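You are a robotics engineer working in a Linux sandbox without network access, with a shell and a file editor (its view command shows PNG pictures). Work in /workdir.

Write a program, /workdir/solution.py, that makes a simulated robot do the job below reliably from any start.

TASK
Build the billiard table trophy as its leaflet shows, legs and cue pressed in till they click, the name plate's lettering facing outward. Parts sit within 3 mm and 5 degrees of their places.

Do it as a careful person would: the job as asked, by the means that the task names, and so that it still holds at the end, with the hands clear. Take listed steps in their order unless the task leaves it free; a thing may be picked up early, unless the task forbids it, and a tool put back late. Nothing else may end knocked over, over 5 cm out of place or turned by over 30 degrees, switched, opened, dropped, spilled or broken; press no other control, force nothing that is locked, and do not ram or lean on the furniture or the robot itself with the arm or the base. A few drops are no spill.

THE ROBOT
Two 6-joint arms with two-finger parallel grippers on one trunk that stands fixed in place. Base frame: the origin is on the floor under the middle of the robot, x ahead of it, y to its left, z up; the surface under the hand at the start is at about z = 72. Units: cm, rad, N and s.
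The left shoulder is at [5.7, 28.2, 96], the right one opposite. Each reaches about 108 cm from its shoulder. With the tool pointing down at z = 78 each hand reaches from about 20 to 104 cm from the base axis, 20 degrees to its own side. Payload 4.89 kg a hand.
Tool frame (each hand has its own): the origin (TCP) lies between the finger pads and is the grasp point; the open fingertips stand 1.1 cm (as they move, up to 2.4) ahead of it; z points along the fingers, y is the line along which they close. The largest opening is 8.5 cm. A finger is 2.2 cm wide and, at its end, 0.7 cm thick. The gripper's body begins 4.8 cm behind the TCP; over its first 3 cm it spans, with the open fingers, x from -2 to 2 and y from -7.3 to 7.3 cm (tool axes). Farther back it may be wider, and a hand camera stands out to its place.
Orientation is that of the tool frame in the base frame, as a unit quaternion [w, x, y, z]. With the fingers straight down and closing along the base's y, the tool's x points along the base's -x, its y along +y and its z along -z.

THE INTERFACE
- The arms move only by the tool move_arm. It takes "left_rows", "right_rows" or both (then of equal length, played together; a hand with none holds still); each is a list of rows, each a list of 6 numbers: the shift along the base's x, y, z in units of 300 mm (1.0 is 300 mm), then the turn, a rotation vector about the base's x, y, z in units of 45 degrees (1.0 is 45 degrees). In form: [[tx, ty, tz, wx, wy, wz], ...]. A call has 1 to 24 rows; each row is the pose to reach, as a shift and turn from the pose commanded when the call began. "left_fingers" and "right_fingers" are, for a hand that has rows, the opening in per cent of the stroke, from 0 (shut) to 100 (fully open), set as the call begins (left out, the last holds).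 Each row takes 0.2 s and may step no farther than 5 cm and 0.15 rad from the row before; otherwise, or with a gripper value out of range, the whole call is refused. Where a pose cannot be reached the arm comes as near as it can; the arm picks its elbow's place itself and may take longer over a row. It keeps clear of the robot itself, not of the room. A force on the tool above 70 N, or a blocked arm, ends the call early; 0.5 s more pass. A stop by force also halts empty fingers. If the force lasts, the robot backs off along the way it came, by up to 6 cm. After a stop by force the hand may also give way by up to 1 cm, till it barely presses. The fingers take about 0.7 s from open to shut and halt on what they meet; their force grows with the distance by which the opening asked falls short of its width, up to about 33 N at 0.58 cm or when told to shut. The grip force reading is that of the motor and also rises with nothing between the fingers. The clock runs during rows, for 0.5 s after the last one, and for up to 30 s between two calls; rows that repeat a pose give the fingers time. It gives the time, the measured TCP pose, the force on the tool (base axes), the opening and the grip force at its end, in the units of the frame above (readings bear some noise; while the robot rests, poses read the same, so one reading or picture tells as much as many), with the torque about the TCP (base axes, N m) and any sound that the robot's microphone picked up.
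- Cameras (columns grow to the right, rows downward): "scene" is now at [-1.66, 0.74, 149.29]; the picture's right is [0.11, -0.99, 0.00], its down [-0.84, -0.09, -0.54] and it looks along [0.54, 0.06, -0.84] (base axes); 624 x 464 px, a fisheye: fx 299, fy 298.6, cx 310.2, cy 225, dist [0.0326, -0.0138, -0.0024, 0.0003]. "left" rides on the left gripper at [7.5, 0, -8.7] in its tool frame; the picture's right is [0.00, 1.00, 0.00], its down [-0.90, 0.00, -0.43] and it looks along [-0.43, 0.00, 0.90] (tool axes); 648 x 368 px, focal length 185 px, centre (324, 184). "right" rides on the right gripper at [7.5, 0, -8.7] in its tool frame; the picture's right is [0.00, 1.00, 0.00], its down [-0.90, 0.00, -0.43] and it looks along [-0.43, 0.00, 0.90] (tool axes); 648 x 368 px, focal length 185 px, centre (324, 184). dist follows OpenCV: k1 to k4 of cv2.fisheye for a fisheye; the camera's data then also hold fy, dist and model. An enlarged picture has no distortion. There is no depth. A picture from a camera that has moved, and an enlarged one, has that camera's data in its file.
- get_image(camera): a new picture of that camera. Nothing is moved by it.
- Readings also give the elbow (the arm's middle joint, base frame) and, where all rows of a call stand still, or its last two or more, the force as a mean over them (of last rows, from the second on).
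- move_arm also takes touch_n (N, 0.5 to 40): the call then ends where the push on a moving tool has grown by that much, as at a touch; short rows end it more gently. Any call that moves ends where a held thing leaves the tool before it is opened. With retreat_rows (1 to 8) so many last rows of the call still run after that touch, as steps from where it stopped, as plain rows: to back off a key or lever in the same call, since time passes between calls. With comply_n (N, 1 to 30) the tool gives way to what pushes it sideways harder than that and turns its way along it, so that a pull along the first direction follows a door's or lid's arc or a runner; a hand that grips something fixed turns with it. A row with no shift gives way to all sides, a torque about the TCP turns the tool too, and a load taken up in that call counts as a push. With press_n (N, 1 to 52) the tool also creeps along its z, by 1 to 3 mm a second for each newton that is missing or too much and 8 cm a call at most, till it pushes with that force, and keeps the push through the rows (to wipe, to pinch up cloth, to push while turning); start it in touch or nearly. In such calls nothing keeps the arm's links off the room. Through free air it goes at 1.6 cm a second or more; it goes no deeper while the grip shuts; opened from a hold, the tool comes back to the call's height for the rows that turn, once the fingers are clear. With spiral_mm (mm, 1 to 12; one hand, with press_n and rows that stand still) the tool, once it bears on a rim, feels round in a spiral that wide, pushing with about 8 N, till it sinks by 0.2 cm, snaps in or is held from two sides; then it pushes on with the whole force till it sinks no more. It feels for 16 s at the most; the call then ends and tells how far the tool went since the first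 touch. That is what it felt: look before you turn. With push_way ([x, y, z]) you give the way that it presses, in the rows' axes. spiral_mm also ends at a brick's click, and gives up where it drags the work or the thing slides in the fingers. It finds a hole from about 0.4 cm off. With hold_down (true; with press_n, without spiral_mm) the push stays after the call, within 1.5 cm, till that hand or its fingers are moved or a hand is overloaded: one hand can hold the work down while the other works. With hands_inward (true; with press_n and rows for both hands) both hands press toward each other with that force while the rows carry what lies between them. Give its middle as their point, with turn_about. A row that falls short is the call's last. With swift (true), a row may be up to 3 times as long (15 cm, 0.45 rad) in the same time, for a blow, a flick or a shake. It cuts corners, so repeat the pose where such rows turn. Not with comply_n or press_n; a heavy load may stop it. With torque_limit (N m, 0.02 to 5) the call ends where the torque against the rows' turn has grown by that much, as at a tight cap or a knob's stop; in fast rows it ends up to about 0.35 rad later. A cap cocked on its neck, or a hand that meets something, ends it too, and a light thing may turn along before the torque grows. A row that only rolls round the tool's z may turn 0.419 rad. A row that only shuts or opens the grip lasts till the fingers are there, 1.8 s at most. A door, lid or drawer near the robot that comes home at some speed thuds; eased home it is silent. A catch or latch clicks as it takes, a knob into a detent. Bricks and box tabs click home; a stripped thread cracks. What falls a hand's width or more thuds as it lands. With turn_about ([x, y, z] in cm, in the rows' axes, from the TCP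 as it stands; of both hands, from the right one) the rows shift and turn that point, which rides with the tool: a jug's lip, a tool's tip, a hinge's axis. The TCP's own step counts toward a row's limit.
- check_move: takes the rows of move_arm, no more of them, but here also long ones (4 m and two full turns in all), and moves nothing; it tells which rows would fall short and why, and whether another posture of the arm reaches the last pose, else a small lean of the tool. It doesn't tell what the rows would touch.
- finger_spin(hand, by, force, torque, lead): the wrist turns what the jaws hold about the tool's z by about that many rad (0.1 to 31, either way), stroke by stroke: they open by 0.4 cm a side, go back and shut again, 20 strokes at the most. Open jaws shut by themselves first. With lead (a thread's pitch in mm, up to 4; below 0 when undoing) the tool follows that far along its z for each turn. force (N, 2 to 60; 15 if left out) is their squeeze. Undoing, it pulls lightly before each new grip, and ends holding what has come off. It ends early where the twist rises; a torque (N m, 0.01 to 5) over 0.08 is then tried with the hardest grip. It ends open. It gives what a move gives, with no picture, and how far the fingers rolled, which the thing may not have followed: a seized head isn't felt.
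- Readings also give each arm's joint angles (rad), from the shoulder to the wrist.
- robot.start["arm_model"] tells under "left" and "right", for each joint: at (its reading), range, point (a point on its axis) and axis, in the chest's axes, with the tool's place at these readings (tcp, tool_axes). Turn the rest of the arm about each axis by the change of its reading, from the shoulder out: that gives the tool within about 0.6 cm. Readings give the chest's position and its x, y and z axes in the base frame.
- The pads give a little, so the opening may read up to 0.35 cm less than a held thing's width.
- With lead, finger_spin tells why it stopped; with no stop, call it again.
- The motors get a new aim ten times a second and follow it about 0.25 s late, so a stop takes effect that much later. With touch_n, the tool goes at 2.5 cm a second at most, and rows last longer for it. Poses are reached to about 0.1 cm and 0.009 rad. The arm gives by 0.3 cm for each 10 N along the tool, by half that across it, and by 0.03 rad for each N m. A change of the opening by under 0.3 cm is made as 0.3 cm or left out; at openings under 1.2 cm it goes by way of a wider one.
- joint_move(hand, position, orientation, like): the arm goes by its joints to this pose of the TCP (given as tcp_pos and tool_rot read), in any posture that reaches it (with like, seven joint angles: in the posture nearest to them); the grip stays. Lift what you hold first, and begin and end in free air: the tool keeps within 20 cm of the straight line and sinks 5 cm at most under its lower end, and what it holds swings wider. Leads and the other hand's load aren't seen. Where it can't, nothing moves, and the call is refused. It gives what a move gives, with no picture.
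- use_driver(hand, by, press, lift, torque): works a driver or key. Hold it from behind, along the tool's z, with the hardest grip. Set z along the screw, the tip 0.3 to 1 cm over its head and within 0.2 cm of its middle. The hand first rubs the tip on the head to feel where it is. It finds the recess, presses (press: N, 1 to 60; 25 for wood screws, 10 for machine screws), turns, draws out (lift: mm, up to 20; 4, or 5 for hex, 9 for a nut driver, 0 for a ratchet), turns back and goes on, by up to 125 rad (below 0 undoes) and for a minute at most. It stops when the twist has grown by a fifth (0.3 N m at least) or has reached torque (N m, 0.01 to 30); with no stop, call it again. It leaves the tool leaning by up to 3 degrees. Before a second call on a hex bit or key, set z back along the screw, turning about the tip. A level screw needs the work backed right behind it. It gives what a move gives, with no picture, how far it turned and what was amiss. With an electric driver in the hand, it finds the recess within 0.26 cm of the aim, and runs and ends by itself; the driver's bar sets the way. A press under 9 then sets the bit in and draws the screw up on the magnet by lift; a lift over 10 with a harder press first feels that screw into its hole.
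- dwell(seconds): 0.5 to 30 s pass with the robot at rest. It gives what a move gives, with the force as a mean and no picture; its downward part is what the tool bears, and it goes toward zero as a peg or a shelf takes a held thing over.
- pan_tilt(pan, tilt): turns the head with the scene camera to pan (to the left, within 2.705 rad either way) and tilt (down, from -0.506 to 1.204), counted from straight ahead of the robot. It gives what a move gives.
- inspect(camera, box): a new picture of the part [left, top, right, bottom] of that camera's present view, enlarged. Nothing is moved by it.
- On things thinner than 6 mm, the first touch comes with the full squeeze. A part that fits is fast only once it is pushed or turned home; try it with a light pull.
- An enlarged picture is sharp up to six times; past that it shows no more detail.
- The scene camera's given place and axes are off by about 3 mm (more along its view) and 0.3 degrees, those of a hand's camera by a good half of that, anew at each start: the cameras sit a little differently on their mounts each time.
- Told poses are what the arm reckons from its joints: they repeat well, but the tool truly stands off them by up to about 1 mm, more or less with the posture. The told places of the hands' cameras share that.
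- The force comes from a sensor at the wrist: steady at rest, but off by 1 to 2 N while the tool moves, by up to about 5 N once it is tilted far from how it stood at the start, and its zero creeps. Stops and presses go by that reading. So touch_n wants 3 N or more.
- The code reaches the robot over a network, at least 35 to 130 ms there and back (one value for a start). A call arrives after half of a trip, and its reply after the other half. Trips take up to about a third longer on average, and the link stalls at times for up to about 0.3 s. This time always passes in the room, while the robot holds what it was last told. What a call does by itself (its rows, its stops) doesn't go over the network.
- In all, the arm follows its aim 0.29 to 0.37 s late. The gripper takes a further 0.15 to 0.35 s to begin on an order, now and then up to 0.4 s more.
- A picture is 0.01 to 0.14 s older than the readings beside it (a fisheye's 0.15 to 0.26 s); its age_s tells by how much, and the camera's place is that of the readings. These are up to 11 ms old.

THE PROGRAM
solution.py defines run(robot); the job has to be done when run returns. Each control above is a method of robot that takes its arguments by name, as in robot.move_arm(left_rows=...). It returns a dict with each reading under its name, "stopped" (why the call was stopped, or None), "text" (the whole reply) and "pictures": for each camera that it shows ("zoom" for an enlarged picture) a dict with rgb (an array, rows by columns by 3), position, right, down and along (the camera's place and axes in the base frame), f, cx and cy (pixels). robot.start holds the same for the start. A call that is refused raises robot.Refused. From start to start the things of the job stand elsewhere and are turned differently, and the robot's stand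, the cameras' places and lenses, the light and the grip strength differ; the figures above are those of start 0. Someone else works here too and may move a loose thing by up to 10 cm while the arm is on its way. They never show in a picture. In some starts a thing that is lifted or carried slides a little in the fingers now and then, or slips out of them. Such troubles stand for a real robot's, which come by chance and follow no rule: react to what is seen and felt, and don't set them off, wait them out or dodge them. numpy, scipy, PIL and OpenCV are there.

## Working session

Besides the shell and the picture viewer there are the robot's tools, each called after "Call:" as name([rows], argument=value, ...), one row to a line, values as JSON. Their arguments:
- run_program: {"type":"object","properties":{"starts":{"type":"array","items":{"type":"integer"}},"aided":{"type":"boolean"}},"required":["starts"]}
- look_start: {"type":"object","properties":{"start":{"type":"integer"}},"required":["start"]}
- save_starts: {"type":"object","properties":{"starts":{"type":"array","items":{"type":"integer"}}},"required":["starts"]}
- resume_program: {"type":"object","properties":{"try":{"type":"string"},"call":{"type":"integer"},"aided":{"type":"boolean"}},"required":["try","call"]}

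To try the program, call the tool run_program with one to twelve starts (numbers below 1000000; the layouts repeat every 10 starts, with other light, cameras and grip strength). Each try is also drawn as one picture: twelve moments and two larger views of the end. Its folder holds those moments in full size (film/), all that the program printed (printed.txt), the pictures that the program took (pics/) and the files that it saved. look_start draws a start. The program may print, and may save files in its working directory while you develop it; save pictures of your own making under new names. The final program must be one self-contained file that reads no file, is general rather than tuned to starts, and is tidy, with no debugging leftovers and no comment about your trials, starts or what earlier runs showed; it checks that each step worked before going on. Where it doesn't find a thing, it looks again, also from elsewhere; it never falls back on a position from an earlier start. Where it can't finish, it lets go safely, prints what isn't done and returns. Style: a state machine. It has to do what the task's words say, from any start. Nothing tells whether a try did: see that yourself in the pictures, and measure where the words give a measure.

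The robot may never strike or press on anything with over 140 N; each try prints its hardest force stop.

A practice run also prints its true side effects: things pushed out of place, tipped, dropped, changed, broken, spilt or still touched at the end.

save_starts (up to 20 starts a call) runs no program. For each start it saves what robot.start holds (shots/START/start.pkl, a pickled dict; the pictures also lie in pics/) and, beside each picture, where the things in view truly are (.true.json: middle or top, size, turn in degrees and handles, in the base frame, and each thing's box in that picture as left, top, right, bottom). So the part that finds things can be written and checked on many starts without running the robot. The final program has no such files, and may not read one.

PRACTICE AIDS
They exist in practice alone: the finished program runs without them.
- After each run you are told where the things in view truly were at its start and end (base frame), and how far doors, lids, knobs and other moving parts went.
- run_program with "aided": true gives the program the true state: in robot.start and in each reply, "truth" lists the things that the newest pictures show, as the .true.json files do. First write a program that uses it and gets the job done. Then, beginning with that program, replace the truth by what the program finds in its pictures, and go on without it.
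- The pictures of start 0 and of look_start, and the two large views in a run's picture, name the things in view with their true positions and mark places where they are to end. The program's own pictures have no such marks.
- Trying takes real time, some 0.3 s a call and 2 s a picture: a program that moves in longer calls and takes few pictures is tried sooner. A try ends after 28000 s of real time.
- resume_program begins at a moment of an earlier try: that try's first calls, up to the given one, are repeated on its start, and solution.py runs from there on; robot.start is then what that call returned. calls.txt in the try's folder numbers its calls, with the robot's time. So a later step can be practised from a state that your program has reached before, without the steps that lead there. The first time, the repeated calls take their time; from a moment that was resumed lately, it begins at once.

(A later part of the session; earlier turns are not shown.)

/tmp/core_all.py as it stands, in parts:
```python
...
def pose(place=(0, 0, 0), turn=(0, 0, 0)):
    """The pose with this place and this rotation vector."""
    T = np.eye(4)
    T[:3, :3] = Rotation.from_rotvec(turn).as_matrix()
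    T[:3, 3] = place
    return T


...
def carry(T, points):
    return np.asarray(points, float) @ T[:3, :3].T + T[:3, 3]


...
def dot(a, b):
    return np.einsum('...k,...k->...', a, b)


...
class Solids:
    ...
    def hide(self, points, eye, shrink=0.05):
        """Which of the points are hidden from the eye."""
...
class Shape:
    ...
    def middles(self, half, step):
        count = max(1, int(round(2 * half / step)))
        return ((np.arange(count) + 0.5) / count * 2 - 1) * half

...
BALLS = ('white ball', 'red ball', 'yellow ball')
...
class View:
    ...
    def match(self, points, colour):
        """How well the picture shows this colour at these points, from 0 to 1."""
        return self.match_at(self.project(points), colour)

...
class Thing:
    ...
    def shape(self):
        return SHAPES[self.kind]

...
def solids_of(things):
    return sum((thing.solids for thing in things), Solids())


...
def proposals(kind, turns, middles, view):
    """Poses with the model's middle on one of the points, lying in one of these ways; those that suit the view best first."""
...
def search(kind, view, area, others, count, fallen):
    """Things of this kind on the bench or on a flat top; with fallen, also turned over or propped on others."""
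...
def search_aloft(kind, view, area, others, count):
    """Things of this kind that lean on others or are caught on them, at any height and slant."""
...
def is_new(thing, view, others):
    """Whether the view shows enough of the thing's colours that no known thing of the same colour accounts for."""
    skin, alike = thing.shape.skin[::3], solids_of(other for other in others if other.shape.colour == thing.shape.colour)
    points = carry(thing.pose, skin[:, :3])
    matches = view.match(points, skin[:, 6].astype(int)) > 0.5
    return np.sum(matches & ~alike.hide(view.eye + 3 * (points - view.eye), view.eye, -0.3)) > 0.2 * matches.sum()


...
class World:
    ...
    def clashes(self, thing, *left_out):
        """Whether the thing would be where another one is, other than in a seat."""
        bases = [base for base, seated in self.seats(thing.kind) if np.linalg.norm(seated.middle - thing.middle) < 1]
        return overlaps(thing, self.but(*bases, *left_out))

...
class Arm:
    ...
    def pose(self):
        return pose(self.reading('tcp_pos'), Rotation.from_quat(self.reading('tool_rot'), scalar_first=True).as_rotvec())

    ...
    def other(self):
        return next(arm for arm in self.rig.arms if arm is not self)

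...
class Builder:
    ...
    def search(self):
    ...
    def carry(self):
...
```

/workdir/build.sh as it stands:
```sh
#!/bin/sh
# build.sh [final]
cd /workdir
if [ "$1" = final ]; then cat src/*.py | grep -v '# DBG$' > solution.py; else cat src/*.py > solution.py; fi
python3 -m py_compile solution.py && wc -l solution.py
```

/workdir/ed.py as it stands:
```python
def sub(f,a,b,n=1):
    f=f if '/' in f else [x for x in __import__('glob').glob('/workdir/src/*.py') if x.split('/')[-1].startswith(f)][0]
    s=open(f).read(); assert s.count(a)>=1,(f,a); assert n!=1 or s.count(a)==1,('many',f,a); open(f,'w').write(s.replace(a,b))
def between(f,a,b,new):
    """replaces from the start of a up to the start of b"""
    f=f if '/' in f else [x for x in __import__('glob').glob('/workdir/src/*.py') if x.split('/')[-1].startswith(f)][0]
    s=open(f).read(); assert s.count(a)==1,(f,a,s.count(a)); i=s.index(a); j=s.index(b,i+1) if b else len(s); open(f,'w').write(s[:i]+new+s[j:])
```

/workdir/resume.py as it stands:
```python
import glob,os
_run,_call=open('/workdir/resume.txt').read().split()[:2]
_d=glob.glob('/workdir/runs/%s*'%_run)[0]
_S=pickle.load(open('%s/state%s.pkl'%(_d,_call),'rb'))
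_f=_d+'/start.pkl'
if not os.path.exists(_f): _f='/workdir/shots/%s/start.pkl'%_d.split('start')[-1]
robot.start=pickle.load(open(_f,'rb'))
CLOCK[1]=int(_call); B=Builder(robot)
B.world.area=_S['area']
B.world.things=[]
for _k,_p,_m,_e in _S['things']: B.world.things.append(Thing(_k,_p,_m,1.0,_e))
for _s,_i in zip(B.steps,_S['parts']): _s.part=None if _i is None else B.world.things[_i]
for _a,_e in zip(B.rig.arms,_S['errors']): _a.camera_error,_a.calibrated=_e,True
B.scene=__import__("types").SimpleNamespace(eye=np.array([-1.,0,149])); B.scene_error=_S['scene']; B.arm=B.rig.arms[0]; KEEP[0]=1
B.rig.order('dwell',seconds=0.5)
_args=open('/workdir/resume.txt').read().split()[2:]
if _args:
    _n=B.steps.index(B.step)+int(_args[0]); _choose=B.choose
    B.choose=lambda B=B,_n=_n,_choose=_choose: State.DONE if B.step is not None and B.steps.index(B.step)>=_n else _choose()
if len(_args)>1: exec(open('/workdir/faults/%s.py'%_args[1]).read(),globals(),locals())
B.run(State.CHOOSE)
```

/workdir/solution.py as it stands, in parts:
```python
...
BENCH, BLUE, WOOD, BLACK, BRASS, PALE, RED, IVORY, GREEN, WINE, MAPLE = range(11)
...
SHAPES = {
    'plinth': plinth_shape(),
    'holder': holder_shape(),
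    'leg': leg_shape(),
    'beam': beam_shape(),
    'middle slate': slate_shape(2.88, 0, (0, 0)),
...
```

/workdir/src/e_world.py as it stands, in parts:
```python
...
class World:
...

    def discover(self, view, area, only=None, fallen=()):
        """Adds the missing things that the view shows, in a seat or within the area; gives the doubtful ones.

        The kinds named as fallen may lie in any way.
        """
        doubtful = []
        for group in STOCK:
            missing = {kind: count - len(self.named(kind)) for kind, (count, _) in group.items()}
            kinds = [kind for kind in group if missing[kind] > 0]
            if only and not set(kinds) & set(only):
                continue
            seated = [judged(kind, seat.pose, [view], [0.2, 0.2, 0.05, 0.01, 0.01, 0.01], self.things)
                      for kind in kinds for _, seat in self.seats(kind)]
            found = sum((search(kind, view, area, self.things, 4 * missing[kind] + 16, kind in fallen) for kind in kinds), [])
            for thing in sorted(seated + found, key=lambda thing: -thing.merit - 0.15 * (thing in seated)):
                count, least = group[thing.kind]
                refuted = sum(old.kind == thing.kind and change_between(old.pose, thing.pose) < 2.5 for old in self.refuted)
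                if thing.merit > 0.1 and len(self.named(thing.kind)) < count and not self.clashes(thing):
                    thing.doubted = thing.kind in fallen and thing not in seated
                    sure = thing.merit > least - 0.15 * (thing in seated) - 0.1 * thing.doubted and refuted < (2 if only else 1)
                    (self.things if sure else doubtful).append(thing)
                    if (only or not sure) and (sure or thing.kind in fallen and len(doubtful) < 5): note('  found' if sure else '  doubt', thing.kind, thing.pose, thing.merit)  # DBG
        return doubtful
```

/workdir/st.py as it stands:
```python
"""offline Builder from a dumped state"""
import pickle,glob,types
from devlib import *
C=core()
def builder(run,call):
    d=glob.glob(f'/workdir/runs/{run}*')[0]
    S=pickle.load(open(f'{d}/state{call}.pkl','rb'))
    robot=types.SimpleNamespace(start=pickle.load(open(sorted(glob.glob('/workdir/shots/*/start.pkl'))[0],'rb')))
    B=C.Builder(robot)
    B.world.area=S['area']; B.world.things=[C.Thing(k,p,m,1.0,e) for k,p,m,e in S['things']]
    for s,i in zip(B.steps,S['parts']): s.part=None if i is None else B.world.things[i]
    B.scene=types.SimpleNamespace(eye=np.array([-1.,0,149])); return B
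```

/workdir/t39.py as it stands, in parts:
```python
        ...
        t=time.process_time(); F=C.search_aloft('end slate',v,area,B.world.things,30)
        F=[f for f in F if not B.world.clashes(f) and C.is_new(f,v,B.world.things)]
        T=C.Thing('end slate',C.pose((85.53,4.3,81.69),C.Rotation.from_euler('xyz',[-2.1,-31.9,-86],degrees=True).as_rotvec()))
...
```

```bash
cd /workdir; cat src/a_head.py src/f_arm.py
```

```text
"""Builds the billiard table trophy with two arms.

Lengths are in cm and angles in rad.  A pose is a 4 x 4 matrix.  Every thing on the bench has a
small solid model; the models are found in the pictures by colour and fitted to the edges there,
and the same models tell which grips and paths are free.
"""
from dataclasses import dataclass, field
from enum import Enum, auto
from functools import cached_property, lru_cache
from itertools import combinations, groupby, islice, product, takewhile

import cv2
import numpy as np
from scipy.ndimage import maximum_filter1d
from scipy.optimize import least_squares, linprog
from scipy.spatial.transform import Rotation

BENCH_Z = 72.0
X, Y, Z = np.eye(3)
deg = np.radians
CLOCK, KEEP = [0, 0], [0]  # DBG
import time, pickle  # DBG
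np.set_printoptions(precision=2, suppress=True, linewidth=200)  # DBG
def note(*a): open('log.txt', 'a').write('%3d %5.1f ' % (CLOCK[1], CLOCK[0]) + ' '.join('%.2f' % x if isinstance(x, (float, np.floating)) else ps(x) if getattr(x, 'shape', 0) == (4, 4) else str(x) for x in a) + '\n')  # DBG
def ps(T): return '(%.2f %.2f %.2f | %.1f %.1f %.1f)' % (*T[:3, 3], *Rotation.from_matrix(T[:3, :3]).as_euler('xyz', degrees=True))  # DBG


# ---------------------------------------------------------------------------- poses

def pose(place=(0, 0, 0), turn=(0, 0, 0)):
    """The pose with this place and this rotation vector."""
    T = np.eye(4)
    T[:3, :3] = Rotation.from_rotvec(turn).as_matrix()
    T[:3, 3] = place
    return T


def flat(x, y, z, yaw=0.0):
    return pose((x, y, z), (0, 0, yaw))


def inv(T):
    out = np.eye(4)
    out[:3, :3] = T[:3, :3].T
    out[:3, 3] = -T[:3, :3].T @ T[:3, 3]
    return out


def carry(T, points):
    return np.asarray(points, float) @ T[:3, :3].T + T[:3, 3]


def turn_of(T):
    return Rotation.from_matrix(T[:3, :3]).as_rotvec()


def yaw_of(T):
    return np.arctan2(T[1, 0], T[0, 0])


def shifted(T, shift):
    return pose(shift) @ T


def raised(T, height):
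    return shifted(T, height * Z)


def unit(v):
    v = np.asarray(v, float)
    return v / np.maximum(np.linalg.norm(v, axis=-1, keepdims=True), 1e-9)


def dot(a, b):
    return np.einsum('...k,...k->...', a, b)


def gap_between(A, B):
    """Distance and angle between two poses."""
    return np.linalg.norm(A[:3, 3] - B[:3, 3]), np.linalg.norm(turn_of(A @ inv(B)))


def change_between(A, B):
    """How far two poses differ, as the shift of a point some way out."""
    return np.dot(gap_between(A, B), [1, 8])


def frange(low, high, step):
    """Evenly spread values from low to high, no farther apart than step."""
    return np.linspace(low, high, int(np.ceil(abs(high - low) / step - 1e-9)) + 1)


# ---------------------------------------------------------------------------- the hands and arms

DOWN = pose(turn=(0, np.pi, 0))
STROKE = 8.53
CAMERA = (7.5, 0, -8.7)
STIFFNESS = 33.0        # N for each cm that the arm gives along the tool
UPPER_ARM, FOREARM, ARM_OFFSET, WRIST_SIDE, WRIST_LINK, TOOL_LENGTH = 42.5, 39.2, 13.4, 12.7, 10.0, 24.2


def tip_ahead(width):
    """How far the fingertips stand ahead of the TCP at this opening."""
    return np.sqrt(5.75 ** 2 - (3.7 - (STROKE - width) / 2) ** 2) - 3.3


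@lru_cache(maxsize=None)
def hand_shapes(width):
    """Models of the fingers, of the links and body, and of the camera, in the tool's frame."""
    tip, gap = tip_ahead(width), width / 2
    fingers, body, camera = Shape(0.28), Shape(0.7), Shape(0.7)
    for frame in (np.eye(4), flat(0, 0, 0, np.pi)):
        fingers.box(both(1.1), (gap, gap + 0.7), (tip - 3.8, tip), BLACK, frame)
        fingers.box(both(0.75), (gap + 0.7, gap + 1.35), (tip - 3.0, tip - 0.7), BLACK, frame)
        body.box(both(1.0), (gap + 0.6, gap + 2.0), (tip - 3.9, tip - 3.0), BLACK, frame)
        body.box(both(1.4), (gap + 0.6, gap + 3.2), (tip - 5.6, tip - 3.9), BLACK, frame)
        body.box(both(1.4), (3.0, max(6.3, gap + 3.1)), (-9.0, tip - 5.4), BLACK, frame)
        knuckle = frame @ pose((0, 1.27, -7.7), (-np.arcsin((gap - 0.57) / 5.75), 0, 0))
        body.box(both(1.95), both(0.55), (2.0, 6.3), BLACK, knuckle)
    body.box(both(2.0), both(3.8), (-7.8, -4.8), BLACK).box(both(3.3), both(4.0), (-10.2, -7.8), BLACK)
    body.lathe(0, 0, [(-19, 3.9), (-10.2, 3.9)], BLACK).box((-5.4, -3.5), both(1.8), (-12, -8.2), BLACK)
    camera.box((6.6, 9.8), both(1.4), (-11.4, -8.2), BLACK).box((3.5, 7), both(1.4), (-12.5, -10.5), BLACK)
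    return fingers.done(), body.done(), camera.done()


@lru_cache(maxsize=None)
def hand_points(width):
    """Points all over the hand, each with the room that it wants round it."""
    return np.vstack([Shape.rows(shape.points, [room]) for shape, room in zip(hand_shapes(width), (0, 0.25, 0.4))])


def hand_solids(tool, width):
    return sum((shape.solids for shape in hand_shapes(round(width, 1))), Solids()).at(tool)


def oriented(place, yaw, tilt=(0, 0, 0)):
    """The tool pointing down, turned by yaw and then tilted by a level rotation vector."""
    return pose(place, tilt) @ flat(0, 0, 0, yaw) @ DOWN


def yaw_and_tilt(T):
    axis = np.cross(-Z, T[:3, 2])
    tilt = unit(axis) * np.arctan2(np.linalg.norm(axis), -T[2, 2])
    return yaw_of(pose(turn=-tilt) @ T @ inv(DOWN)), tilt


def wrapped(angle):
    return (angle + np.pi) % (2 * np.pi) - np.pi


@dataclass
class Posture:
    stretch: float          # from the shoulder to the wrist
    spin: float             # of the last joint
    yaw: float              # of the tool, counted on the way that the last joint can turn
    links: np.ndarray       # balls that cover the wrist and forearm

    @property
    def reached(self):
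        return 25 < self.stretch < UPPER_ARM + FOREARM - 0.6 and abs(self.spin) < 3.0


class Interrupted(Exception):
    """A move did not go as planned: the arm met something, or its part left the fingers."""


class Rig:
    """The robot, its newest readings and a count of the snaps that it has heard."""

    def __init__(self, robot):
        self.robot, self.reading = robot, robot.start
        self.arms = [Arm(self, 'left', 1), Arm(self, 'right', -1)]
        self.bench = bench_colour(robot.start['pictures']['scene']['rgb'])
        self.snaps = 0
        self.mover = self.arms[0]           # the arm that was moved last

    def order(self, control, **arguments):
        if CLOCK[1] > 1400: raise SystemError('too many calls')  # DBG
        self.reading = getattr(self.robot, control)(**arguments)
        self.snaps += 'snap' in self.reading.get('heard', '')
        CLOCK[:] = self.reading['time_s'], CLOCK[1] + 1  # DBG
        if self.reading.get('heard'): note('    HEARD', self.reading['heard'])  # DBG
        if self.reading['stopped']: note('    touch' if 'as much as was asked' in self.reading['stopped'] else '    STOP', self.reading['stopped'][:110] * ('as much as was asked' not in self.reading['stopped']), self.mover.reading('ft_force'), self.mover.reading('torque'))  # DBG
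        return self.reading

    def enlarged(self, camera, box):
        CLOCK[1] += 1  # DBG
        return self.robot.inspect(camera=camera, box=[int(edge) for edge in box])['pictures']['zoom']


class Arm:
    def __init__(self, rig, name, side):
        self.rig, self.name, self.side = rig, name, side
        self.shoulder = np.add(rig.reading['chest position'], rig.robot.start['arm_model'][name]['point'][0])
        self.parked = oriented((40, 62 * side, 112), 0)
        picture = rig.robot.start['pictures'][name]
        self.first_view = View(picture, bench_colour(picture['rgb']))
        self.mount = inv(self.pose) @ self.first_view.told
        self.camera_error = np.eye(4)
        self.calibrated = False
        self.loaded = False                 # it is meant to hold a part
        self.misses = []                    # grips that have failed since the last good one
        self.last_hold = None               # where it was last known to do so

    def reading(self, name):
        return self.rig.reading[f'{self.name}_{name}']

    @property
    def pose(self):
        return pose(self.reading('tcp_pos'), Rotation.from_quat(self.reading('tool_rot'), scalar_first=True).as_rotvec())

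    @property
    def width(self):
        return float(np.clip(self.reading('gripper_width'), 0, STROKE))

    @property
    def holding(self):
        return self.width > 0.2 and self.reading('grasp_force') > 8

    @property
    def solids(self):
        """The parts of the hand that may hide something from its camera."""
        fingers, body, _ = hand_shapes(round(self.width, 1))
        hand = fingers.solids + body.solids
        return Solids(self.pose @ hand.poses, hand.halves + 0.08, hand.kinds)

    @property
    def bulk(self):
        """The hand and forearm, as things in the other arm's way."""
        links = self.posture(self.pose).links
        balls = Solids([pose(link[:3]) for link in links], links[:, [3, 3, 3]], [SPHERE] * len(links))
        return hand_solids(self.pose, self.width) + balls

    @property
    def other(self):
        return next(arm for arm in self.rig.arms if arm is not self)

    def posture(self, T):
        along = T[:3, 2]
        centre = T[:3, 3] - TOOL_LENGTH * along
        x, y, _ = centre - self.shoulder
        heading = np.arctan2(y, x) + self.side * np.arcsin(ARM_OFFSET / max(np.hypot(x, y), ARM_OFFSET))
        across = np.array([-np.sin(heading), np.cos(heading), 0])
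        link = unit(np.cross(along, across))
        bend = centre - WRIST_LINK * link
        wrist = bend + WRIST_SIDE * self.side * across
        stretch, out = np.linalg.norm(wrist - self.shoulder), unit(wrist - self.shoulder)
        part = (stretch ** 2 + UPPER_ARM ** 2 - FOREARM ** 2) / (2 * stretch)
        elbow = self.shoulder + part * out + np.sqrt(max(UPPER_ARM ** 2 - part ** 2, 0)) * np.cross(out, across)
        spin = np.arctan2(np.cross(link, T[:3, 0]) @ along, -link @ T[:3, 0])
        joints = [centre + 5 * along, centre - 2 * along, bend - link, wrist + 2 * self.side * across]
        balls = np.vstack([joints, np.linspace(centre, bend, 3), np.linspace(bend, wrist, 4)[1:], np.linspace(wrist, elbow, 10)[1:]])
        return Posture(stretch, spin, heading + spin + wrapped(yaw_and_tilt(T)[0] - heading - spin), Shape.rows(balls, [5.2]))

    def between(self, A, B, step, turn_step=0.13):
        """Poses on the straight way from A (left out) to B."""
        yaws = np.array([self.posture(T).yaw for T in (A, B)])
        tilts = np.array([yaw_and_tilt(T)[1] for T in (A, B)])
        turn = abs(yaws[1] - yaws[0]) + np.linalg.norm(tilts[1] - tilts[0])
        count = max(1, int(np.ceil(max(np.linalg.norm(B[:3, 3] - A[:3, 3]) / step, turn / turn_step))))
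        shares = np.column_stack([np.linspace(1, 0, count + 1), np.linspace(0, 1, count + 1)])[1:]
        return [oriented(share @ [A[:3, 3], B[:3, 3]], share @ yaws, share @ tilts) for share in shares]

    def play(self, poses, width=None, **options):
        """Goes through the poses, one to a row; gives the reason for a stop, if there was one."""
        self.rig.mover = self
        while poses:
            start = self.pose
            shifts = np.array([T[:3, 3] - start[:3, 3] for T in poses[:24]])
            turns = np.array([turn_of(T @ inv(start)) for T in poses[:24]])
            count = 1 + np.argmax(np.append(np.linalg.norm(np.diff(turns, axis=0), axis=1) > 0.146, True))
            order, poses = {f'{self.name}_rows': np.hstack([shifts / 30, turns / deg(45)])[:count].tolist()}, poses[count:]
            if width is not None:
                order[f'{self.name}_fingers'] = float(np.clip(100 * width / STROKE, 0, 100))
            stop = self.rig.order('move_arm', **order, **options)['stopped']
            if self.loaded and (not self.holding or 'left the tool' in (stop or '')):
                self.last_hold = start
                raise Interrupted('it moved in the fingers')
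            if stop:
                return stop
            width = None
        return None

    def through(self, corners, step):
        poses = []
        for A, B in zip([self.pose, *corners], corners):
            poses += self.between(A, B, step) + [B]
        return poses

    def go(self, poses, width=None, **options):
        if self.play(poses, width, **options):
            raise Interrupted('the arm was stopped on its way')

    def move(self, *corners, width=None, step=3.5):
        """Goes through free air."""
        self.go(self.through(corners, step), width)

    def settle(self, target):
        """Takes out what the joints' friction has left of a move."""
        for _ in range(3):
            distance, angle = gap_between(self.pose, target)
            if distance + 4 * angle < 0.06 or self.play(self.between(self.pose, target, distance / 2 + 1e-6, 1)[:1] * 2):
                break

    def feel(self, target, force=4.0, step=0.2):
        """Goes straight toward the target, but only till something is touched."""
        return self.play(self.between(self.pose, target, step, 0.03), touch_n=force)

    def push(self, force):
        """Pushes down ever harder, till something snaps or the force is there, and eases off again."""
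        snaps, zero = self.rig.snaps, self.reading('ft_force')[2]
        for _ in range(10):
            missing = force - self.reading('ft_force')[2] + zero
            note('    push', self.pose[2, 3], force - missing, self.width)  # DBG
            deeper = raised(self.pose, -min(missing / STIFFNESS, 0.5))
            if self.rig.snaps > snaps or missing < 2 or self.play(self.between(self.pose, deeper, 0.1) + [deeper]):
                break
        self.move(raised(self.pose, (self.reading('ft_force')[2] - zero) / STIFFNESS), step=0.3)
        return self.rig.snaps > snaps

    def grip(self, width=None):
        """Sets the fingers with the arm at rest; with no width, it just takes new readings."""
        self.play([self.pose], width)

    def pixels(self, tool, points):
        """Where the hand's camera has these points, and how far ahead of it they are."""
        seen = carry(inv(tool @ self.mount), points)
        depth = np.maximum(seen[:, 2:], 3)
        return self.first_view.centre + self.first_view.focal * seen[:, :2] / depth, depth

    def in_sight(self, tool, points, obstacles):
        """Which of the points the hand's camera sees from this pose of the tool."""
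        fingers, body, _ = hand_shapes(round(self.width, 1))
        hidden = (obstacles + (fingers.solids + body.solids).at(tool)).hide(points, carry(tool, CAMERA))
        return ~hidden & self.first_view.shows(self.pixels(tool, points)[0])

    def look(self, points, margin=1.0, tiles=1):
        """A view from the hand's camera that just holds these points, made of tiles x tiles enlarged pictures."""
        first, (pixels, depth) = self.first_view, self.pixels(self.pose, points)
        spans = np.clip([pixels - first.focal * margin / depth, pixels + first.focal * margin / depth], 0, first.size)
        low, high = spans.min((0, 1)), spans.max((0, 1))
        size = first.size * max(1 / 6, *((high - low) / first.size))
        corner = np.clip((low + high - size) / 2, 0, first.size - size)
        corners = [corner + size * cell / tiles for cell in product(range(tiles), repeat=2)]
        boxes = [[*np.floor(c), *np.minimum(np.ceil(c + size / tiles) + 1, first.size)] for c in corners]
        pictures = [self.rig.enlarged(self.name, box) for box in boxes]
        picture = merged(pictures, pictures[0]['f']) if tiles > 1 else pictures[0]
        hands = self.solids + self.other.solids if self.other.loaded else self.solids
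        return View(picture, first.bench, self.camera_error, hands)
```

```bash
cd /workdir; ./build.sh; time python3 t40.py; cat src/b_shapes.py | sed -n 1,175p
```

```text
2559 solution.py
322 seeds 746 nearest seed 0.3 400 367 best offs [(117, np.float64(0.4)), (50, np.float64(0.4)), (6, np.float64(1.5)), (56, np.float64(1.8)), (266, np.float64(1.9))] first [6.3 4.5 5.9 4.4 6.6 4.5 1.5 4.4] z [76, 78, 80, 78, 76, 78, 82, 78, 76, 76, 78, 78]
    (84.05 5.73 75.65 | -29.54 28.08 -98.01) 1.0 0.96 48
    (84.05 5.50 77.59 | -25.78 0.00 -83.08) 0.99 0.95 48
    (82.48 5.21 79.72 | -51.57 0.00 27.69) 0.94 0.96 48
    (85.23 4.33 81.62 | -0.00 -31.51 -83.08) 0.89 0.86 48
    (85.53 4.30 81.69 | -2.10 -31.90 -86.00) 1.0 0.92 48
377 seeds 628 nearest seed 0.4 400 358 best offs [(177, np.float64(0.5)), (81, np.float64(0.6)), (235, np.float64(1.9)), (43, np.float64(2.0)), (232, np.float64(2.8))] first [5.6 4.5 5.3 8.7 4.6 8.8 5.8 4.4] z [84, 84, 82, 76, 82, 76, 80, 82, 76, 78, 78, 80]
    (84.64 3.78 83.72 | -51.57 0.00 -0.00) 1.0 1.0 46
    (86.55 2.79 83.76 | -55.92 -18.96 -15.89) 1.0 1.0 46
    (84.64 4.74 81.72 | -51.57 0.00 -0.00) 1.0 0.97 46
    (85.64 3.90 81.62 | -0.00 -31.51 -83.08) 0.88 0.93 48
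    (85.53 4.30 81.69 | -2.10 -31.90 -86.00) 0.99 0.96 48
# ---------------------------------------------------------------------------- solid models

BENCH, BLUE, WOOD, BLACK, BRASS, PALE, RED, IVORY, GREEN, WINE, MAPLE = range(11)
BOX, ROUND, SPHERE = range(3)


class Solids:
    """Boxes, cylinders and spheres, kept in arrays for distances and lines of sight."""

    def __init__(self, poses=(), halves=(), kinds=()):
        self.poses = np.reshape(poses, (-1, 4, 4))
        self.halves = np.reshape(halves, (-1, 3))
        self.kinds = np.asarray(kinds, int)

    def __add__(self, other):
        return Solids(np.concatenate([self.poses, other.poses]), np.vstack([self.halves, other.halves]),
                      np.concatenate([self.kinds, other.kinds]))

    def at(self, T):
        return Solids(T @ self.poses, self.halves, self.kinds)

    def only(self, keep):
        return Solids(self.poses[keep], self.halves[keep], self.kinds[keep])

    def local(self, points):
        return (points[None] - self.poses[:, None, :3, 3]) @ self.poses[:, :3, :3]

    def distances(self, points):
        """Signed distance of each point (columns) from each solid (rows)."""
        q = np.abs(self.local(points))
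        turned, ball = self.kinds == ROUND, self.kinds == SPHERE
        q[turned, :, 0], q[turned, :, 1] = np.hypot(q[turned, :, 0], q[turned, :, 1]), -99
        q[ball, :, 0], q[ball, :, 1:] = np.linalg.norm(q[ball], axis=2), -99
        q -= self.halves[:, None]
        inside = np.minimum(np.maximum(np.maximum(q[..., 0], q[..., 1]), q[..., 2]), 0)
        np.maximum(q, 0, out=q)
        return np.sqrt(dot(q, q)) + inside

    @cached_property
    def bounds(self):
        extent = np.einsum('nij,nj->ni', np.abs(self.poses[:, :3, :3]), self.halves)
        return self.poses[:, :3, 3] - extent, self.poses[:, :3, 3] + extent

    def clearance(self, balls, most=2.0):
        """The least room between the solids and the balls (rows of middle and radius), up to most."""
        points, reach = balls[:, :3], balls[:, 3:] + most
        low, high = self.bounds
        some = np.flatnonzero(np.all((low < (points + reach).max(0)) & (high > (points - reach).min(0)), axis=1))
        close = np.ones((len(some), len(points)), bool)
        for k in range(3):
            close &= (low[some, k, None] < points[:, k] + reach[:, 0]) & (high[some, k, None] > points[:, k] - reach[:, 0])
        if not close.any():
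            return most
        balls = balls[close.any(0)]
        return min(most, (self.only(some[close.any(1)]).distances(balls[:, :3]) - balls[:, 3]).min())

    def near(self, point, reach):
        return self.only(self.distances(np.array([point]))[:, 0] < reach)

    def hide(self, points, eye, shrink=0.05):
        """Which of the points are hidden from the eye."""
        start = self.local(points)
        ray = self.local(eye[None]) - start + 1e-9
        half = self.halves[:, None] - shrink
        a, b = (-half - start) / ray, (half - start) / ray
        enter, leave = np.minimum(a, b).max(2), np.maximum(a, b).min(2)
        for kind, axes in ((ROUND, 2), (SPHERE, 3)):
            k = self.kinds == kind
            s, r = start[k, :, :axes], ray[k, :, :axes]
            middle = -dot(s, r) / dot(r, r)
            chord = middle ** 2 - (dot(s, s) - half[k, :, 0] ** 2) / dot(r, r)
            chord = np.sign(chord) * np.sqrt(np.abs(chord))
            enter[k], leave[k] = np.maximum(enter[k], middle - chord), np.minimum(leave[k], middle + chord)
        return (np.maximum(enter, 0) < np.minimum(leave, 1)).any(0)


class Shape:
    """A thing's model: its solids, the edges that a camera can see, and points of its skin.

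    A row of `edges` holds a point, the edge's direction, the normals of the two faces that meet
    there and their colour.  A row of `skin` holds a point, its normal and its colour.
    """

    def __init__(self, spacing=0.3):
        self.spacing = spacing
        self.solids = Solids()
        self.edges = np.zeros((0, 13))
        self.skin = np.zeros((0, 7))
        self.cones = np.zeros((0, 6))
        self.radius = None

    @staticmethod
    def rows(points, *columns):
        return np.hstack([points] + [np.broadcast_to(c, (len(points), np.shape(c)[-1])) for c in columns])

    def add_edges(self, points, along, normal_a, normal_b, colour):
        self.edges = np.vstack([self.edges, self.rows(points, along, normal_a, normal_b, [colour])])

    def add_skin(self, points, normal, colour):
        self.skin = np.vstack([self.skin, self.rows(points, normal, [colour])])

    def middles(self, half, step):
        count = max(1, int(round(2 * half / step)))
        return ((np.arange(count) + 0.5) / count * 2 - 1) * half

    def box(self, xs, ys, zs, colour, frame=np.eye(4), solid=True):
        low, high = np.transpose([xs, ys, zs])
        T, half = frame @ pose((low + high) / 2), (high - low) / 2
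        axes, middle = T[:3, :3].T, T[:3, 3]
        for i, j, k in ((0, 1, 2), (1, 2, 0), (2, 0, 1)):
            line = middle + self.middles(half[i], self.spacing)[:, None] * axes[i]
            for a in (-1, 1):
                for b in (-1, 1):
                    points = line + a * half[j] * axes[j] + b * half[k] * axes[k]
                    self.add_edges(points, axes[i], a * axes[j], b * axes[k], colour)
            u, v = np.meshgrid(self.middles(half[j], 2 * self.spacing), self.middles(half[k], 2 * self.spacing))
            face = middle + u.reshape(-1, 1) * axes[j] + v.reshape(-1, 1) * axes[k]
            for a in (-1, 1):
                self.add_skin(face + a * half[i] * axes[i], a * axes[i], colour)
        if solid:
            self.solids += Solids(T, half, [BOX])
        return self

    def ring(self, radius):
        angles = self.middles(np.pi, min(0.55, self.spacing / radius))
        return np.column_stack([np.cos(angles), np.sin(angles), 0 * angles])

    def lathe(self, x, y, profile, colour):
        """A turned body on an upright axis; the profile lists (z, radius) from below."""
        foot = np.array([x, y, 0.0])
        slopes = [(r1 - r0) / (z1 - z0) for (z0, r0), (z1, r1) in zip(profile, profile[1:])]
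        for i, (z, r) in enumerate(profile):
            out = self.ring(r)
            below = unit(out - slopes[i - 1] * Z) if i else -Z + 0 * out
            above = unit(out - slopes[i] * Z) if i < len(slopes) else Z + 0 * out
            if above[0, 2] > below[0, 2]:
                self.add_edges(foot + z * Z + r * out, np.cross(Z, out), below, above, colour)
        for (z0, r0), (z1, r1), slope in zip(profile, profile[1:], slopes):
            for z in (z0 + z1) / 2 + self.middles((z1 - z0) / 2, self.spacing):
                r = r0 + slope * (z - z0)
                out = self.ring(r)[::2]
                self.cones = np.vstack([self.cones, (x, y, z, r, slope, colour)])
                self.add_skin(foot + z * Z + r * out, unit(out - slope * Z), colour)
            count = int(abs(r1 - r0) / 0.16) + 1
            for share in (np.arange(count) + 0.5) / count:
                r = r0 + (r1 - r0) * share
                self.solids += Solids(pose((x, y, z0 + (z1 - z0) * share)), (r, r, (z1 - z0) / 2 / count), [ROUND])
        return self

    def spot(self, x, y, z, radius, colour):
        """A hole or a dot in a face of this colour that looks up."""
        out, middle = self.ring(radius), np.array([x, y, z])
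        self.add_edges(middle + radius * out, np.cross(Z, out), Z, Z - 0.01 * out, colour)
        self.skin = self.skin[np.linalg.norm(self.skin[:, :3] - middle, axis=1) > radius + 0.1]
        return self

    def slot(self, y, z, half_length, half_width, colour):
        line = np.array([0, y, z]) + self.middles(half_length, self.spacing)[:, None] * X
        for side in (-1, 1):
            self.add_edges(line + side * half_width * Y, X, Z, Z - 0.01 * side * Y, colour)
            self.add_edges(np.array([[side * half_length, y, z]]), Y, Z, Z - 0.01 * side * X, colour)
        self.skin = self.skin[np.linalg.norm(self.skin[:, None, :3] - line, axis=2).min(1) > half_width + 0.1]
        return self

    def sphere(self, radius, colour):
        self.radius = radius
        self.solids += Solids(np.eye(4), [radius] * 3, [SPHERE])
        for z in self.middles(1, 0.25):
            out = self.ring(1)[::2] * np.sqrt(1 - z * z) + z * Z
            self.add_skin(radius * out, out, colour)
        poles = np.vstack([np.eye(3), -np.eye(3)])
        self.add_skin(radius * poles, poles, colour)
        return self

    def add(self, other, T):
real	0m8.433s
user	0m8.810s
sys	0m0.152s
```

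```bash
cd /workdir; cat ed.py; cat > e22.py <<'EOF'
from ed import *
between('d','    guesses = islice(proposals(kind, turns, middles[(room','    for slack in (1, 0.4):','''    guesses = islice(proposals(kind, turns, middles[(room > 0) & (room < 0.6 * shape.size + 1)], view), 10 * count)
    found = sorted((Thing(kind, guess) for guess in guesses), key=lambda thing: -novelty(thing, view, others)[1])[:count]
''')
between('d','def is_new(','SUPPORTS = ','''def novelty(thing, view, others):
    """How much of the thing's colours the view shows that no known thing of the same colour accounts for.

    It is given as a share of all that matches, and as an area of the picture less what does not match.
    """
    skin, alike = thing.shape.skin[::3], solids_of(other for other in others if other.shape.colour == thing.shape.colour)
    rays = carry(thing.pose, skin[:, :3]) - view.eye
    areas = np.maximum(-dot(skin[:, 3:6] @ thing.pose[:3, :3].T, rays), 0) / dot(rays, rays) ** 1.5
    matches = view.match(view.eye + rays, skin[:, 6].astype(int)) > 0.5
    new = matches & ~alike.hide(view.eye + 3 * rays, view.eye, -0.3)
    return areas @ new / (areas @ matches + 1e-9), areas @ (new - 2.0 * ~matches)


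''')
EOF
python3 e22.py; ./build.sh; sed -i 's/C.is_new(f,v,B.world.things)/C.novelty(f,v,B.world.things)[0]>.2/' t39.py; (python3 t39.py 0 20 > /tmp/a.txt &  python3 t39.py 20 40 > /tmp/b.txt; wait); cat /tmp/a.txt /tmp/b.txt
```

```text
def sub(f,a,b,n=1):
    f=f if '/' in f else [x for x in __import__('glob').glob('/workdir/src/*.py') if x.split('/')[-1].startswith(f)][0]
    s=open(f).read(); assert s.count(a)>=1,(f,a); assert n!=1 or s.count(a)==1,('many',f,a); open(f,'w').write(s.replace(a,b))
def between(f,a,b,new):
    """replaces from the start of a up to the start of b"""
    f=f if '/' in f else [x for x in __import__('glob').glob('/workdir/src/*.py') if x.split('/')[-1].startswith(f)][0]
    s=open(f).read(); assert s.count(a)==1,(f,a,s.count(a)); i=s.index(a); j=s.index(b,i+1) if b else len(s); open(f,'w').write(s[:i]+new+s[j:])
2564 solution.py
86 0s true m0.00 s0.00 
322 8s true m0.76 s1.00 0.76@0.1 0.55@0.1 0.55@0.1
337 10s true m0.81 s1.00 0.81@0.1 0.81@0.1 0.80@0.1 0.52@0.1
351 6s true m0.00 s0.00 
361 9s true m0.75 s1.00 0.75@0.1 0.52@0.1 0.38@0.7 0.30@2.2
377 7s true m0.83 s0.96 0.61@0.2 0.45@4.6 0.29@7.0 0.25@5.9
394 11s true m0.91 s0.72 0.92@0.0 0.92@0.0 0.35@2.8 0.33@0.4
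409 6s true m0.83 s0.65 0.71@1.6 0.65@0.4 0.52@3.1 0.43@5.0
425 9s true m0.73 s0.71 0.73@0.1 0.73@0.1 0.71@0.1 0.39@1.0
450 5s true m0.45 s0.19 
464 4s true m0.38 s0.13 
478 8s true m0.91 s0.51 0.91@0.1 0.91@0.1 0.91@0.1 0.52@0.1
492 10s true m0.81 s0.82 0.80@0.1 0.80@0.1 0.80@0.1 0.33@5.7
506 9s true m0.76 s0.83 0.77@0.1 0.76@0.1 0.51@0.1 0.51@0.4
520 6s true m0.79 s0.73 0.79@0.1 0.51@0.1 0.49@4.4 0.40@5.9
534 10s true m0.84 s0.83 0.84@0.1 0.83@0.1 0.54@0.1 0.30@0.6
550 9s true m0.86 s0.96 0.86@0.2 0.86@0.2 0.59@0.2 0.45@0.9
561 4s true m0.45 s0.19 
571 4s true m0.46 s0.19 
581 4s true m0.46 s0.19 
591 5s true m0.43 s0.17 
601 4s true m0.00 s0.00 
615 4s true m0.00 s0.09 
625 5s true m0.00 s0.00 
640 6s true m0.00 s0.06 
654 10s true m0.84 s0.81 0.84@0.1 0.84@0.1 0.84@0.1 0.52@0.1
668 10s true m0.83 s0.83 0.83@0.1 0.82@0.1 0.80@0.1 0.53@0.1
684 4s true m0.86 s0.59 
700 10s true m0.82 s0.83 0.81@0.1 0.81@0.1 0.52@0.1 0.47@0.4
717 7s true m0.76 s0.78 0.76@0.0 0.76@0.0 0.36@8.0 0.30@2.6
732 11s true m0.88 s0.99 0.88@0.1 0.88@0.1 0.58@0.1 0.54@0.3
747 7s true m0.87 s0.73 0.64@0.4 0.38@5.9 0.34@6.2 0.23@5.9
763 11s true m0.77 s0.84 0.78@0.1 0.78@0.1 0.78@0.1 0.50@0.1
777 6s true m0.73 s0.78 0.34@1.6 0.25@1.5
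788 0s true m0.00 s0.00 
798 6s true m0.81 s0.78 0.81@0.1 0.48@0.7 0.34@3.5
813 8s true m0.88 s0.99 0.88@0.1 0.88@0.1 0.65@0.1 0.65@0.1
828 8s true m0.88 s1.00 0.88@0.1 0.66@0.1 0.66@0.1
843 9s true m0.85 s0.99 0.85@0.1 0.85@0.1 0.85@0.1 0.62@0.1
869 7s true m0.03 s0.91 0.58@5.4 0.58@5.4 0.58@5.4 0.52@5.4
```

```bash
cd /workdir; grep -E "found|study|vantage" runs/035_start65/log.txt | cut -c1-150 | head -50; python3 - <<'EOF'
import solution as C
names='BENCH, BLUE, WOOD, BLACK, BRASS, PALE, RED, IVORY, GREEN, WINE, MAPLE'.split(', ')
print({k:(names[s.colour],(s.high-s.low).round(1).tolist()) for k,s in C.SHAPES.items()})
EOF
```

```text
 75 146.0   vantage [61.97 12.44 72.  ] left (63.89 11.91 86.00 | 180.0 0.0 164.4)
 86 153.1   found leg (52.29 8.10 73.06 | 0.5 89.0 -60.7) 0.70
 90 161.0   study leg (52.29 8.07 73.00 | 45.0 87.1 -16.0) 0.76 moved [ 0.01 -0.02  0.  ] 0.04
310 463.1   vantage [80.87  5.04 72.  ] left (79.78 6.71 86.00 | 180.0 0.0 -57.0)
322 474.5   found end slate (81.28 6.59 75.22 | -1.8 -0.6 -86.8) 0.31
326 488.8   study end slate (81.01 7.70 73.85 | 23.0 2.8 -87.3) 0.06 moved [-0.46  1.07 -1.41] 0.44
326 488.8   vantage [81.3  6.6 72. ] left (85.83 12.86 83.84 | -180.0 -25.0 -125.9)
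337 497.9   found end slate (80.72 16.80 80.98 | -0.1 0.2 93.4) 0.43
341 508.8   study end slate (80.16 16.98 80.06 | 0.7 0.2 93.3) 0.91 moved [-0.55  0.18 -0.92] 0.01
341 508.8   vantage [80.72 16.8  72.  ] left (81.10 14.84 86.00 | 180.0 0.0 101.1)
351 512.6   vantage [94.48  0.58 72.  ] left (87.32 4.20 86.00 | 180.0 0.0 162.8)
361 518.8   found middle slate (95.48 8.13 71.91 | -0.3 0.1 -88.0) 0.46
361 518.8   found end slate (83.20 3.65 74.61 | 0.0 -0.2 3.8) 0.27
367 539.0   study end slate (84.70 4.69 73.95 | 4.2 3.3 3.8) 0.12 moved [ 1.53  1.01 -0.65] 0.09
367 539.0   vantage [83.2   3.65 72.  ] right (82.28 5.12 86.00 | 180.0 0.0 -88.0)
377 542.9   found end slate (83.66 7.98 75.06 | 2.0 -2.8 93.0) 0.27
384 564.6   study end slate (80.93 5.67 73.50 | 2.1 1.0 -87.9) 0.09 moved [-2.76 -2.3  -1.56] 3.13
384 564.6   vantage [83.67  7.96 72.  ] left (85.61 7.45 86.00 | 180.0 0.0 165.4)
394 570.3   found end slate (84.26 1.27 75.26 | 10.4 -5.3 7.3) 0.50
399 588.7   study end slate (84.87 4.60 75.06 | 25.3 2.4 3.5) 0.09 moved [ 0.67  3.23 -0.23] 0.30
399 588.7   vantage [84.23  1.18 72.  ] right (83.35 2.68 86.00 | 180.0 0.0 -89.7)
409 592.6   found end slate (96.98 10.44 72.82 | -1.4 -2.7 -176.6) 0.37
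415 611.7   study end slate (97.63 10.69 72.09 | -0.9 1.0 -177.6) 0.08 moved [ 0.62  0.26 -0.72] 0.07
415 611.7   vantage [97.   10.43 72.  ] left (90.45 12.97 86.00 | 180.0 0.0 168.9)
425 617.4 !! not found
440 643.8   study end slate (80.12 16.97 80.14 | 0.3 1.0 93.3) 0.91 moved [ 1.    0.08 -0.88] 3.14
440 643.8   vantage [79.12 16.91 72.  ] left (81.05 17.56 83.84 | -180.0 -25.0 171.0)
450 650.4   found end slate (80.37 16.90 81.01 | -0.0 0.1 93.3) 0.31
454 659.9   study end slate (80.17 17.00 80.15 | 0.4 -2.7 93.3) 0.89 moved [-0.2   0.08 -0.86] 0.05
454 659.9   vantage [80.37 16.9  72.  ] left (80.39 18.16 83.84 | -180.0 -25.0 171.2)
464 666.5   found end slate (80.37 16.93 81.15 | -0.0 -0.0 -86.7) 0.34
468 675.6   study end slate (80.16 16.99 80.09 | 0.9 0.5 93.4) 0.94 moved [-0.2   0.06 -1.06] 3.14
468 675.6   vantage [80.37 16.93 72.  ] left (78.66 15.89 86.00 | 180.0 0.0 31.2)
478 678.1   found end slate (95.26 8.87 72.80 | 0.0 -0.0 92.1) 0.26
482 691.4   study end slate (95.50 8.13 71.89 | 0.2 1.5 91.0) 0.44 moved [ 0.24 -0.72 -0.9 ] 0.03
482 691.4   vantage [95.26  8.87 72.  ] left (89.71 11.20 86.00 | 180.0 0.0 167.7)
492 696.9   found end slate (94.94 8.15 73.02 | -5.6 -0.7 -88.4) 0.39
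496 707.5   study end slate (95.47 8.06 71.93 | -0.6 -0.1 -87.9) 0.41 moved [ 0.49 -0.09 -1.09] 0.09
496 707.5   vantage [94.99  8.15 72.  ] left (89.45 10.54 86.00 | 180.0 0.0 167.3)
506 713.3   found end slate (84.02 -4.62 72.59 | 5.6 7.0 90.0) 0.31
510 724.5   study end slate (82.07 -3.63 73.30 | -0.0 26.4 -86.5) 0.00 moved [-1.98  0.74  0.66] 3.05
510 724.5   vantage [84.07 -4.57 72.  ] left (83.34 -3.80 86.00 | -180.0 0.0 157.7)
520 730.2   found end slate (92.61 8.11 73.78 | -1.8 0.4 -87.2) 0.30
520 730.2   found long rail (86.90 -15.32 71.94 | 0.1 -0.0 88.9) 0.53
520 730.2   found short rail (95.97 -9.94 71.99 | -0.0 -0.1 155.9) 0.60
524 741.5   study end slate (94.65 8.01 72.36 | 20.7 1.8 91.9) 0.33 moved [ 2.18 -0.08 -1.45] 3.12
524 741.5   vantage [92.62  8.11 72.  ] left (88.98 9.82 86.00 | 180.0 0.0 166.9)
534 747.4   found end slate (82.32 0.01 74.97 | -1.2 -5.5 179.8) 0.32
539 766.2   study end slate (83.60 4.80 76.35 | -17.3 5.1 -172.8) 0.11 moved [1.22 4.67 1.36] 0.36
539 766.2   vantage [82.36 -0.   72.  ] right (81.36 -1.73 86.00 | 180.0 0.0 60.0)
{'plinth': ('PALE', [24.0, 16.4, 2.6]), 'holder': ('PALE', [14.4, 27.0, 1.8]), 'leg': ('WOOD', [2.3, 2.3, 6.2]), 'beam': ('BLACK', [18.0, 1.8, 3.8]), 'middle slate': ('BLUE', [5.8, 10.6, 0.9]), 'end slate': ('BLUE', [6.0, 10.6, 0.9]), 'short rail': ('WOOD', [10.6, 2.0, 1.4]), 'long rail': ('WOOD', [18.0, 2.2, 1.4]), 'white ball': ('IVORY', [2.2, 2.2, 2.2]), 'red ball': ('RED', [2.2, 2.2, 2.2]), 'yellow ball': ('BRASS', [2.2, 2.2, 2.2]), 'plate': ('BRASS', [8.0, 0.3, 3.8]), 'cue': ('WINE', [1.5, 1.5, 14.3]), 'leaflet': ('PALE', [42.0, 15.1, 25.9]), 'score board': ('GREEN', [18.0, 4.8, 16.3]), 'abacus': ('BENCH', [24.0, 9.0, 19.0]), 'bar': ('WOOD', [18.9, 5.8, 1.4]), 'nut': ('BRASS', [2.8, 2.8, 1.0]), 'white bead':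 ('IVORY', [3.5, 3.5, 1.8]), 'red bead': ('RED', [3.5, 3.5, 1.8]), 'yellow bead': ('BRASS', [3.5, 3.5, 1.8])}
```

```bash
cd /workdir; cat > e23.py <<'EOF'
from ed import *
between('e',"            found = sum((search(kind, view, area, self.things, 4 * missing","            for thing in sorted(seated + found",'''            found = sum((self.candidates(kind, view, area, 4 * missing[kind] + 16, kind in fallen, bool(only)) for kind in kinds), [])
''')
sub('e','''    def discover(self, view, area, only=None, fallen=()):''','''    def candidates(self, kind, view, area, count, fallen, near):
        """What may be things of this kind; a fallen one is also sought aloft, if the view is from near by."""
        def weighed(things):
            for thing in things:
                thing.merit *= 1 if not fallen or novelty(thing, view, self.things)[0] > 0.2 else 0.5
            return [thing for thing in things if not self.clashes(thing)]

        found = weighed(search(kind, view, area, self.things, count, fallen))
        if fallen and near and kind not in BALLS and all(thing.merit < 0.6 for thing in found):
            found += weighed(search_aloft(kind, view, area, self.things, 30))
        return found

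    def discover(self, view, area, only=None, fallen=()):''')
EOF
python3 e23.py; ./build.sh; cat t26.py; cat st.py; cat resume.py; cat faults/drop2.py
```

```text
2576 solution.py
# survey regression: new discover vs the logged result
import sys,re,time
from dbg import *
for d in sorted(glob.glob('runs/0*'))[int(sys.argv[1])::2]:
    if not os.path.exists(d+'/log.txt'): continue
    L=[l for l in open(d+'/log.txt') if ' plh(' in l]
    if not L or int(L[0].split()[0])!=11: continue
    old=[(k,np.array([float(x),float(y)]),int(m)) for k,x,y,z,m in re.findall(r'(\w+)\((-?\d+) (-?\d+) (\d+)\)(\d+)',L[0])]
    try: v=survey(d)
    except Exception: continue
    t0=time.time(); W=C.World(); W.area=C.bench_area(v); W.discover(v,W.area)
    new=[(t.kind[:2]+t.kind[-1],t.middle[:2],int(100*t.merit)) for t in W.things]
    diff=lambda A,B:[(k,tuple(np.rint(p).astype(int).tolist()),m) for k,p,m in A if not any(k==j and np.linalg.norm(p-q)<1.5 for j,q,_ in B)]
    print(d[5:],'%.0fs'%(time.time()-t0),'lost',diff(old,new),'new',diff(new,old),flush=True)
"""offline Builder from a dumped state"""
import pickle,glob,types
from devlib import *
C=core()
def builder(run,call):
    d=glob.glob(f'/workdir/runs/{run}*')[0]
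    S=pickle.load(open(f'{d}/state{call}.pkl','rb'))
    robot=types.SimpleNamespace(start=pickle.load(open(sorted(glob.glob('/workdir/shots/*/start.pkl'))[0],'rb')))
    B=C.Builder(robot)
    B.world.area=S['area']; B.world.things=[C.Thing(k,p,m,1.0,e) for k,p,m,e in S['things']]
    for s,i in zip(B.steps,S['parts']): s.part=None if i is None else B.world.things[i]
    B.scene=types.SimpleNamespace(eye=np.array([-1.,0,149])); return B
import glob,os
_run,_call=open('/workdir/resume.txt').read().split()[:2]
_d=glob.glob('/workdir/runs/%s*'%_run)[0]
_S=pickle.load(open('%s/state%s.pkl'%(_d,_call),'rb'))
_f=_d+'/start.pkl'
if not os.path.exists(_f): _f='/workdir/shots/%s/start.pkl'%_d.split('start')[-1]
robot.start=pickle.load(open(_f,'rb'))
CLOCK[1]=int(_call); B=Builder(robot)
B.world.area=_S['area']
B.world.things=[]
for _k,_p,_m,_e in _S['things']: B.world.things.append(Thing(_k,_p,_m,1.0,_e))
for _s,_i in zip(B.steps,_S['parts']): _s.part=None if _i is None else B.world.things[_i]
for _a,_e in zip(B.rig.arms,_S['errors']): _a.camera_error,_a.calibrated=_e,True
B.scene=__import__("types").SimpleNamespace(eye=np.array([-1.,0,149])); B.scene_error=_S['scene']; B.arm=B.rig.arms[0]; KEEP[0]=1
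B.rig.order('dwell',seconds=0.5)
_args=open('/workdir/resume.txt').read().split()[2:]
if _args:
    _n=B.steps.index(B.step)+int(_args[0]); _choose=B.choose
    B.choose=lambda B=B,_n=_n,_choose=_choose: State.DONE if B.step is not None and B.steps.index(B.step)>=_n else _choose()
if len(_args)>1: exec(open('/workdir/faults/%s.py'%_args[1]).read(),globals(),locals())
B.run(State.CHOOSE)
# practice only: lets go of parts in awkward poses.  _args[2:] = stepname,x,y,z,yaw,roll,pitch ...  (x,y in the plinth's frame if P is put before x)
def _install(B,specs):
    queue=[s.split(',') for s in specs]
    def wrap(name):
        real=getattr(B,name)
        def state():
            q=next((q for q in queue if q[0]==B.step.name.replace(' ','_')),None)
            if q is None: return real()
            queue.remove(q); arm,part=B.arm,B.part
            rel=q[1].startswith('P'); x,y,z,yaw,roll,pitch=[float(v.lstrip('P')) for v in q[1:]]
            now=arm.pose@B.pick.held
            ways=[]
            for flip in (0,np.pi):
                R=flat(0,0,0,deg(yaw)+flip-yaw_of(now))@pose(turn=turn_of(now))
                T=pose(turn=deg(pitch)*R[:3,:3]@Y*(abs(R[2,1])<.7)+deg(pitch)*R[:3,:3]@Z*(abs(R[2,1])>=.7))@R@pose(turn=(deg(roll),0,0))@pose(-part.shape.middle)
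                P=carry(B.plinth.pose,(x,y,0)) if rel else np.array([x,y,0])
                T=pose((P[0],P[1],BENCH_Z+z))@T
                ways.append(T@inv(B.pick.held))
            tool=min(ways,key=lambda T:abs(arm.posture(T).spin)+max(0,arm.posture(T).stretch-78))
            B.travel(arm,tool); note('  FAULT',q,arm.pose@B.pick.held)
            arm.grip(min(arm.width+2.5,STROKE))
        setattr(B,name,state)
    wrap('carry')
_install(B,_args[2:])
```

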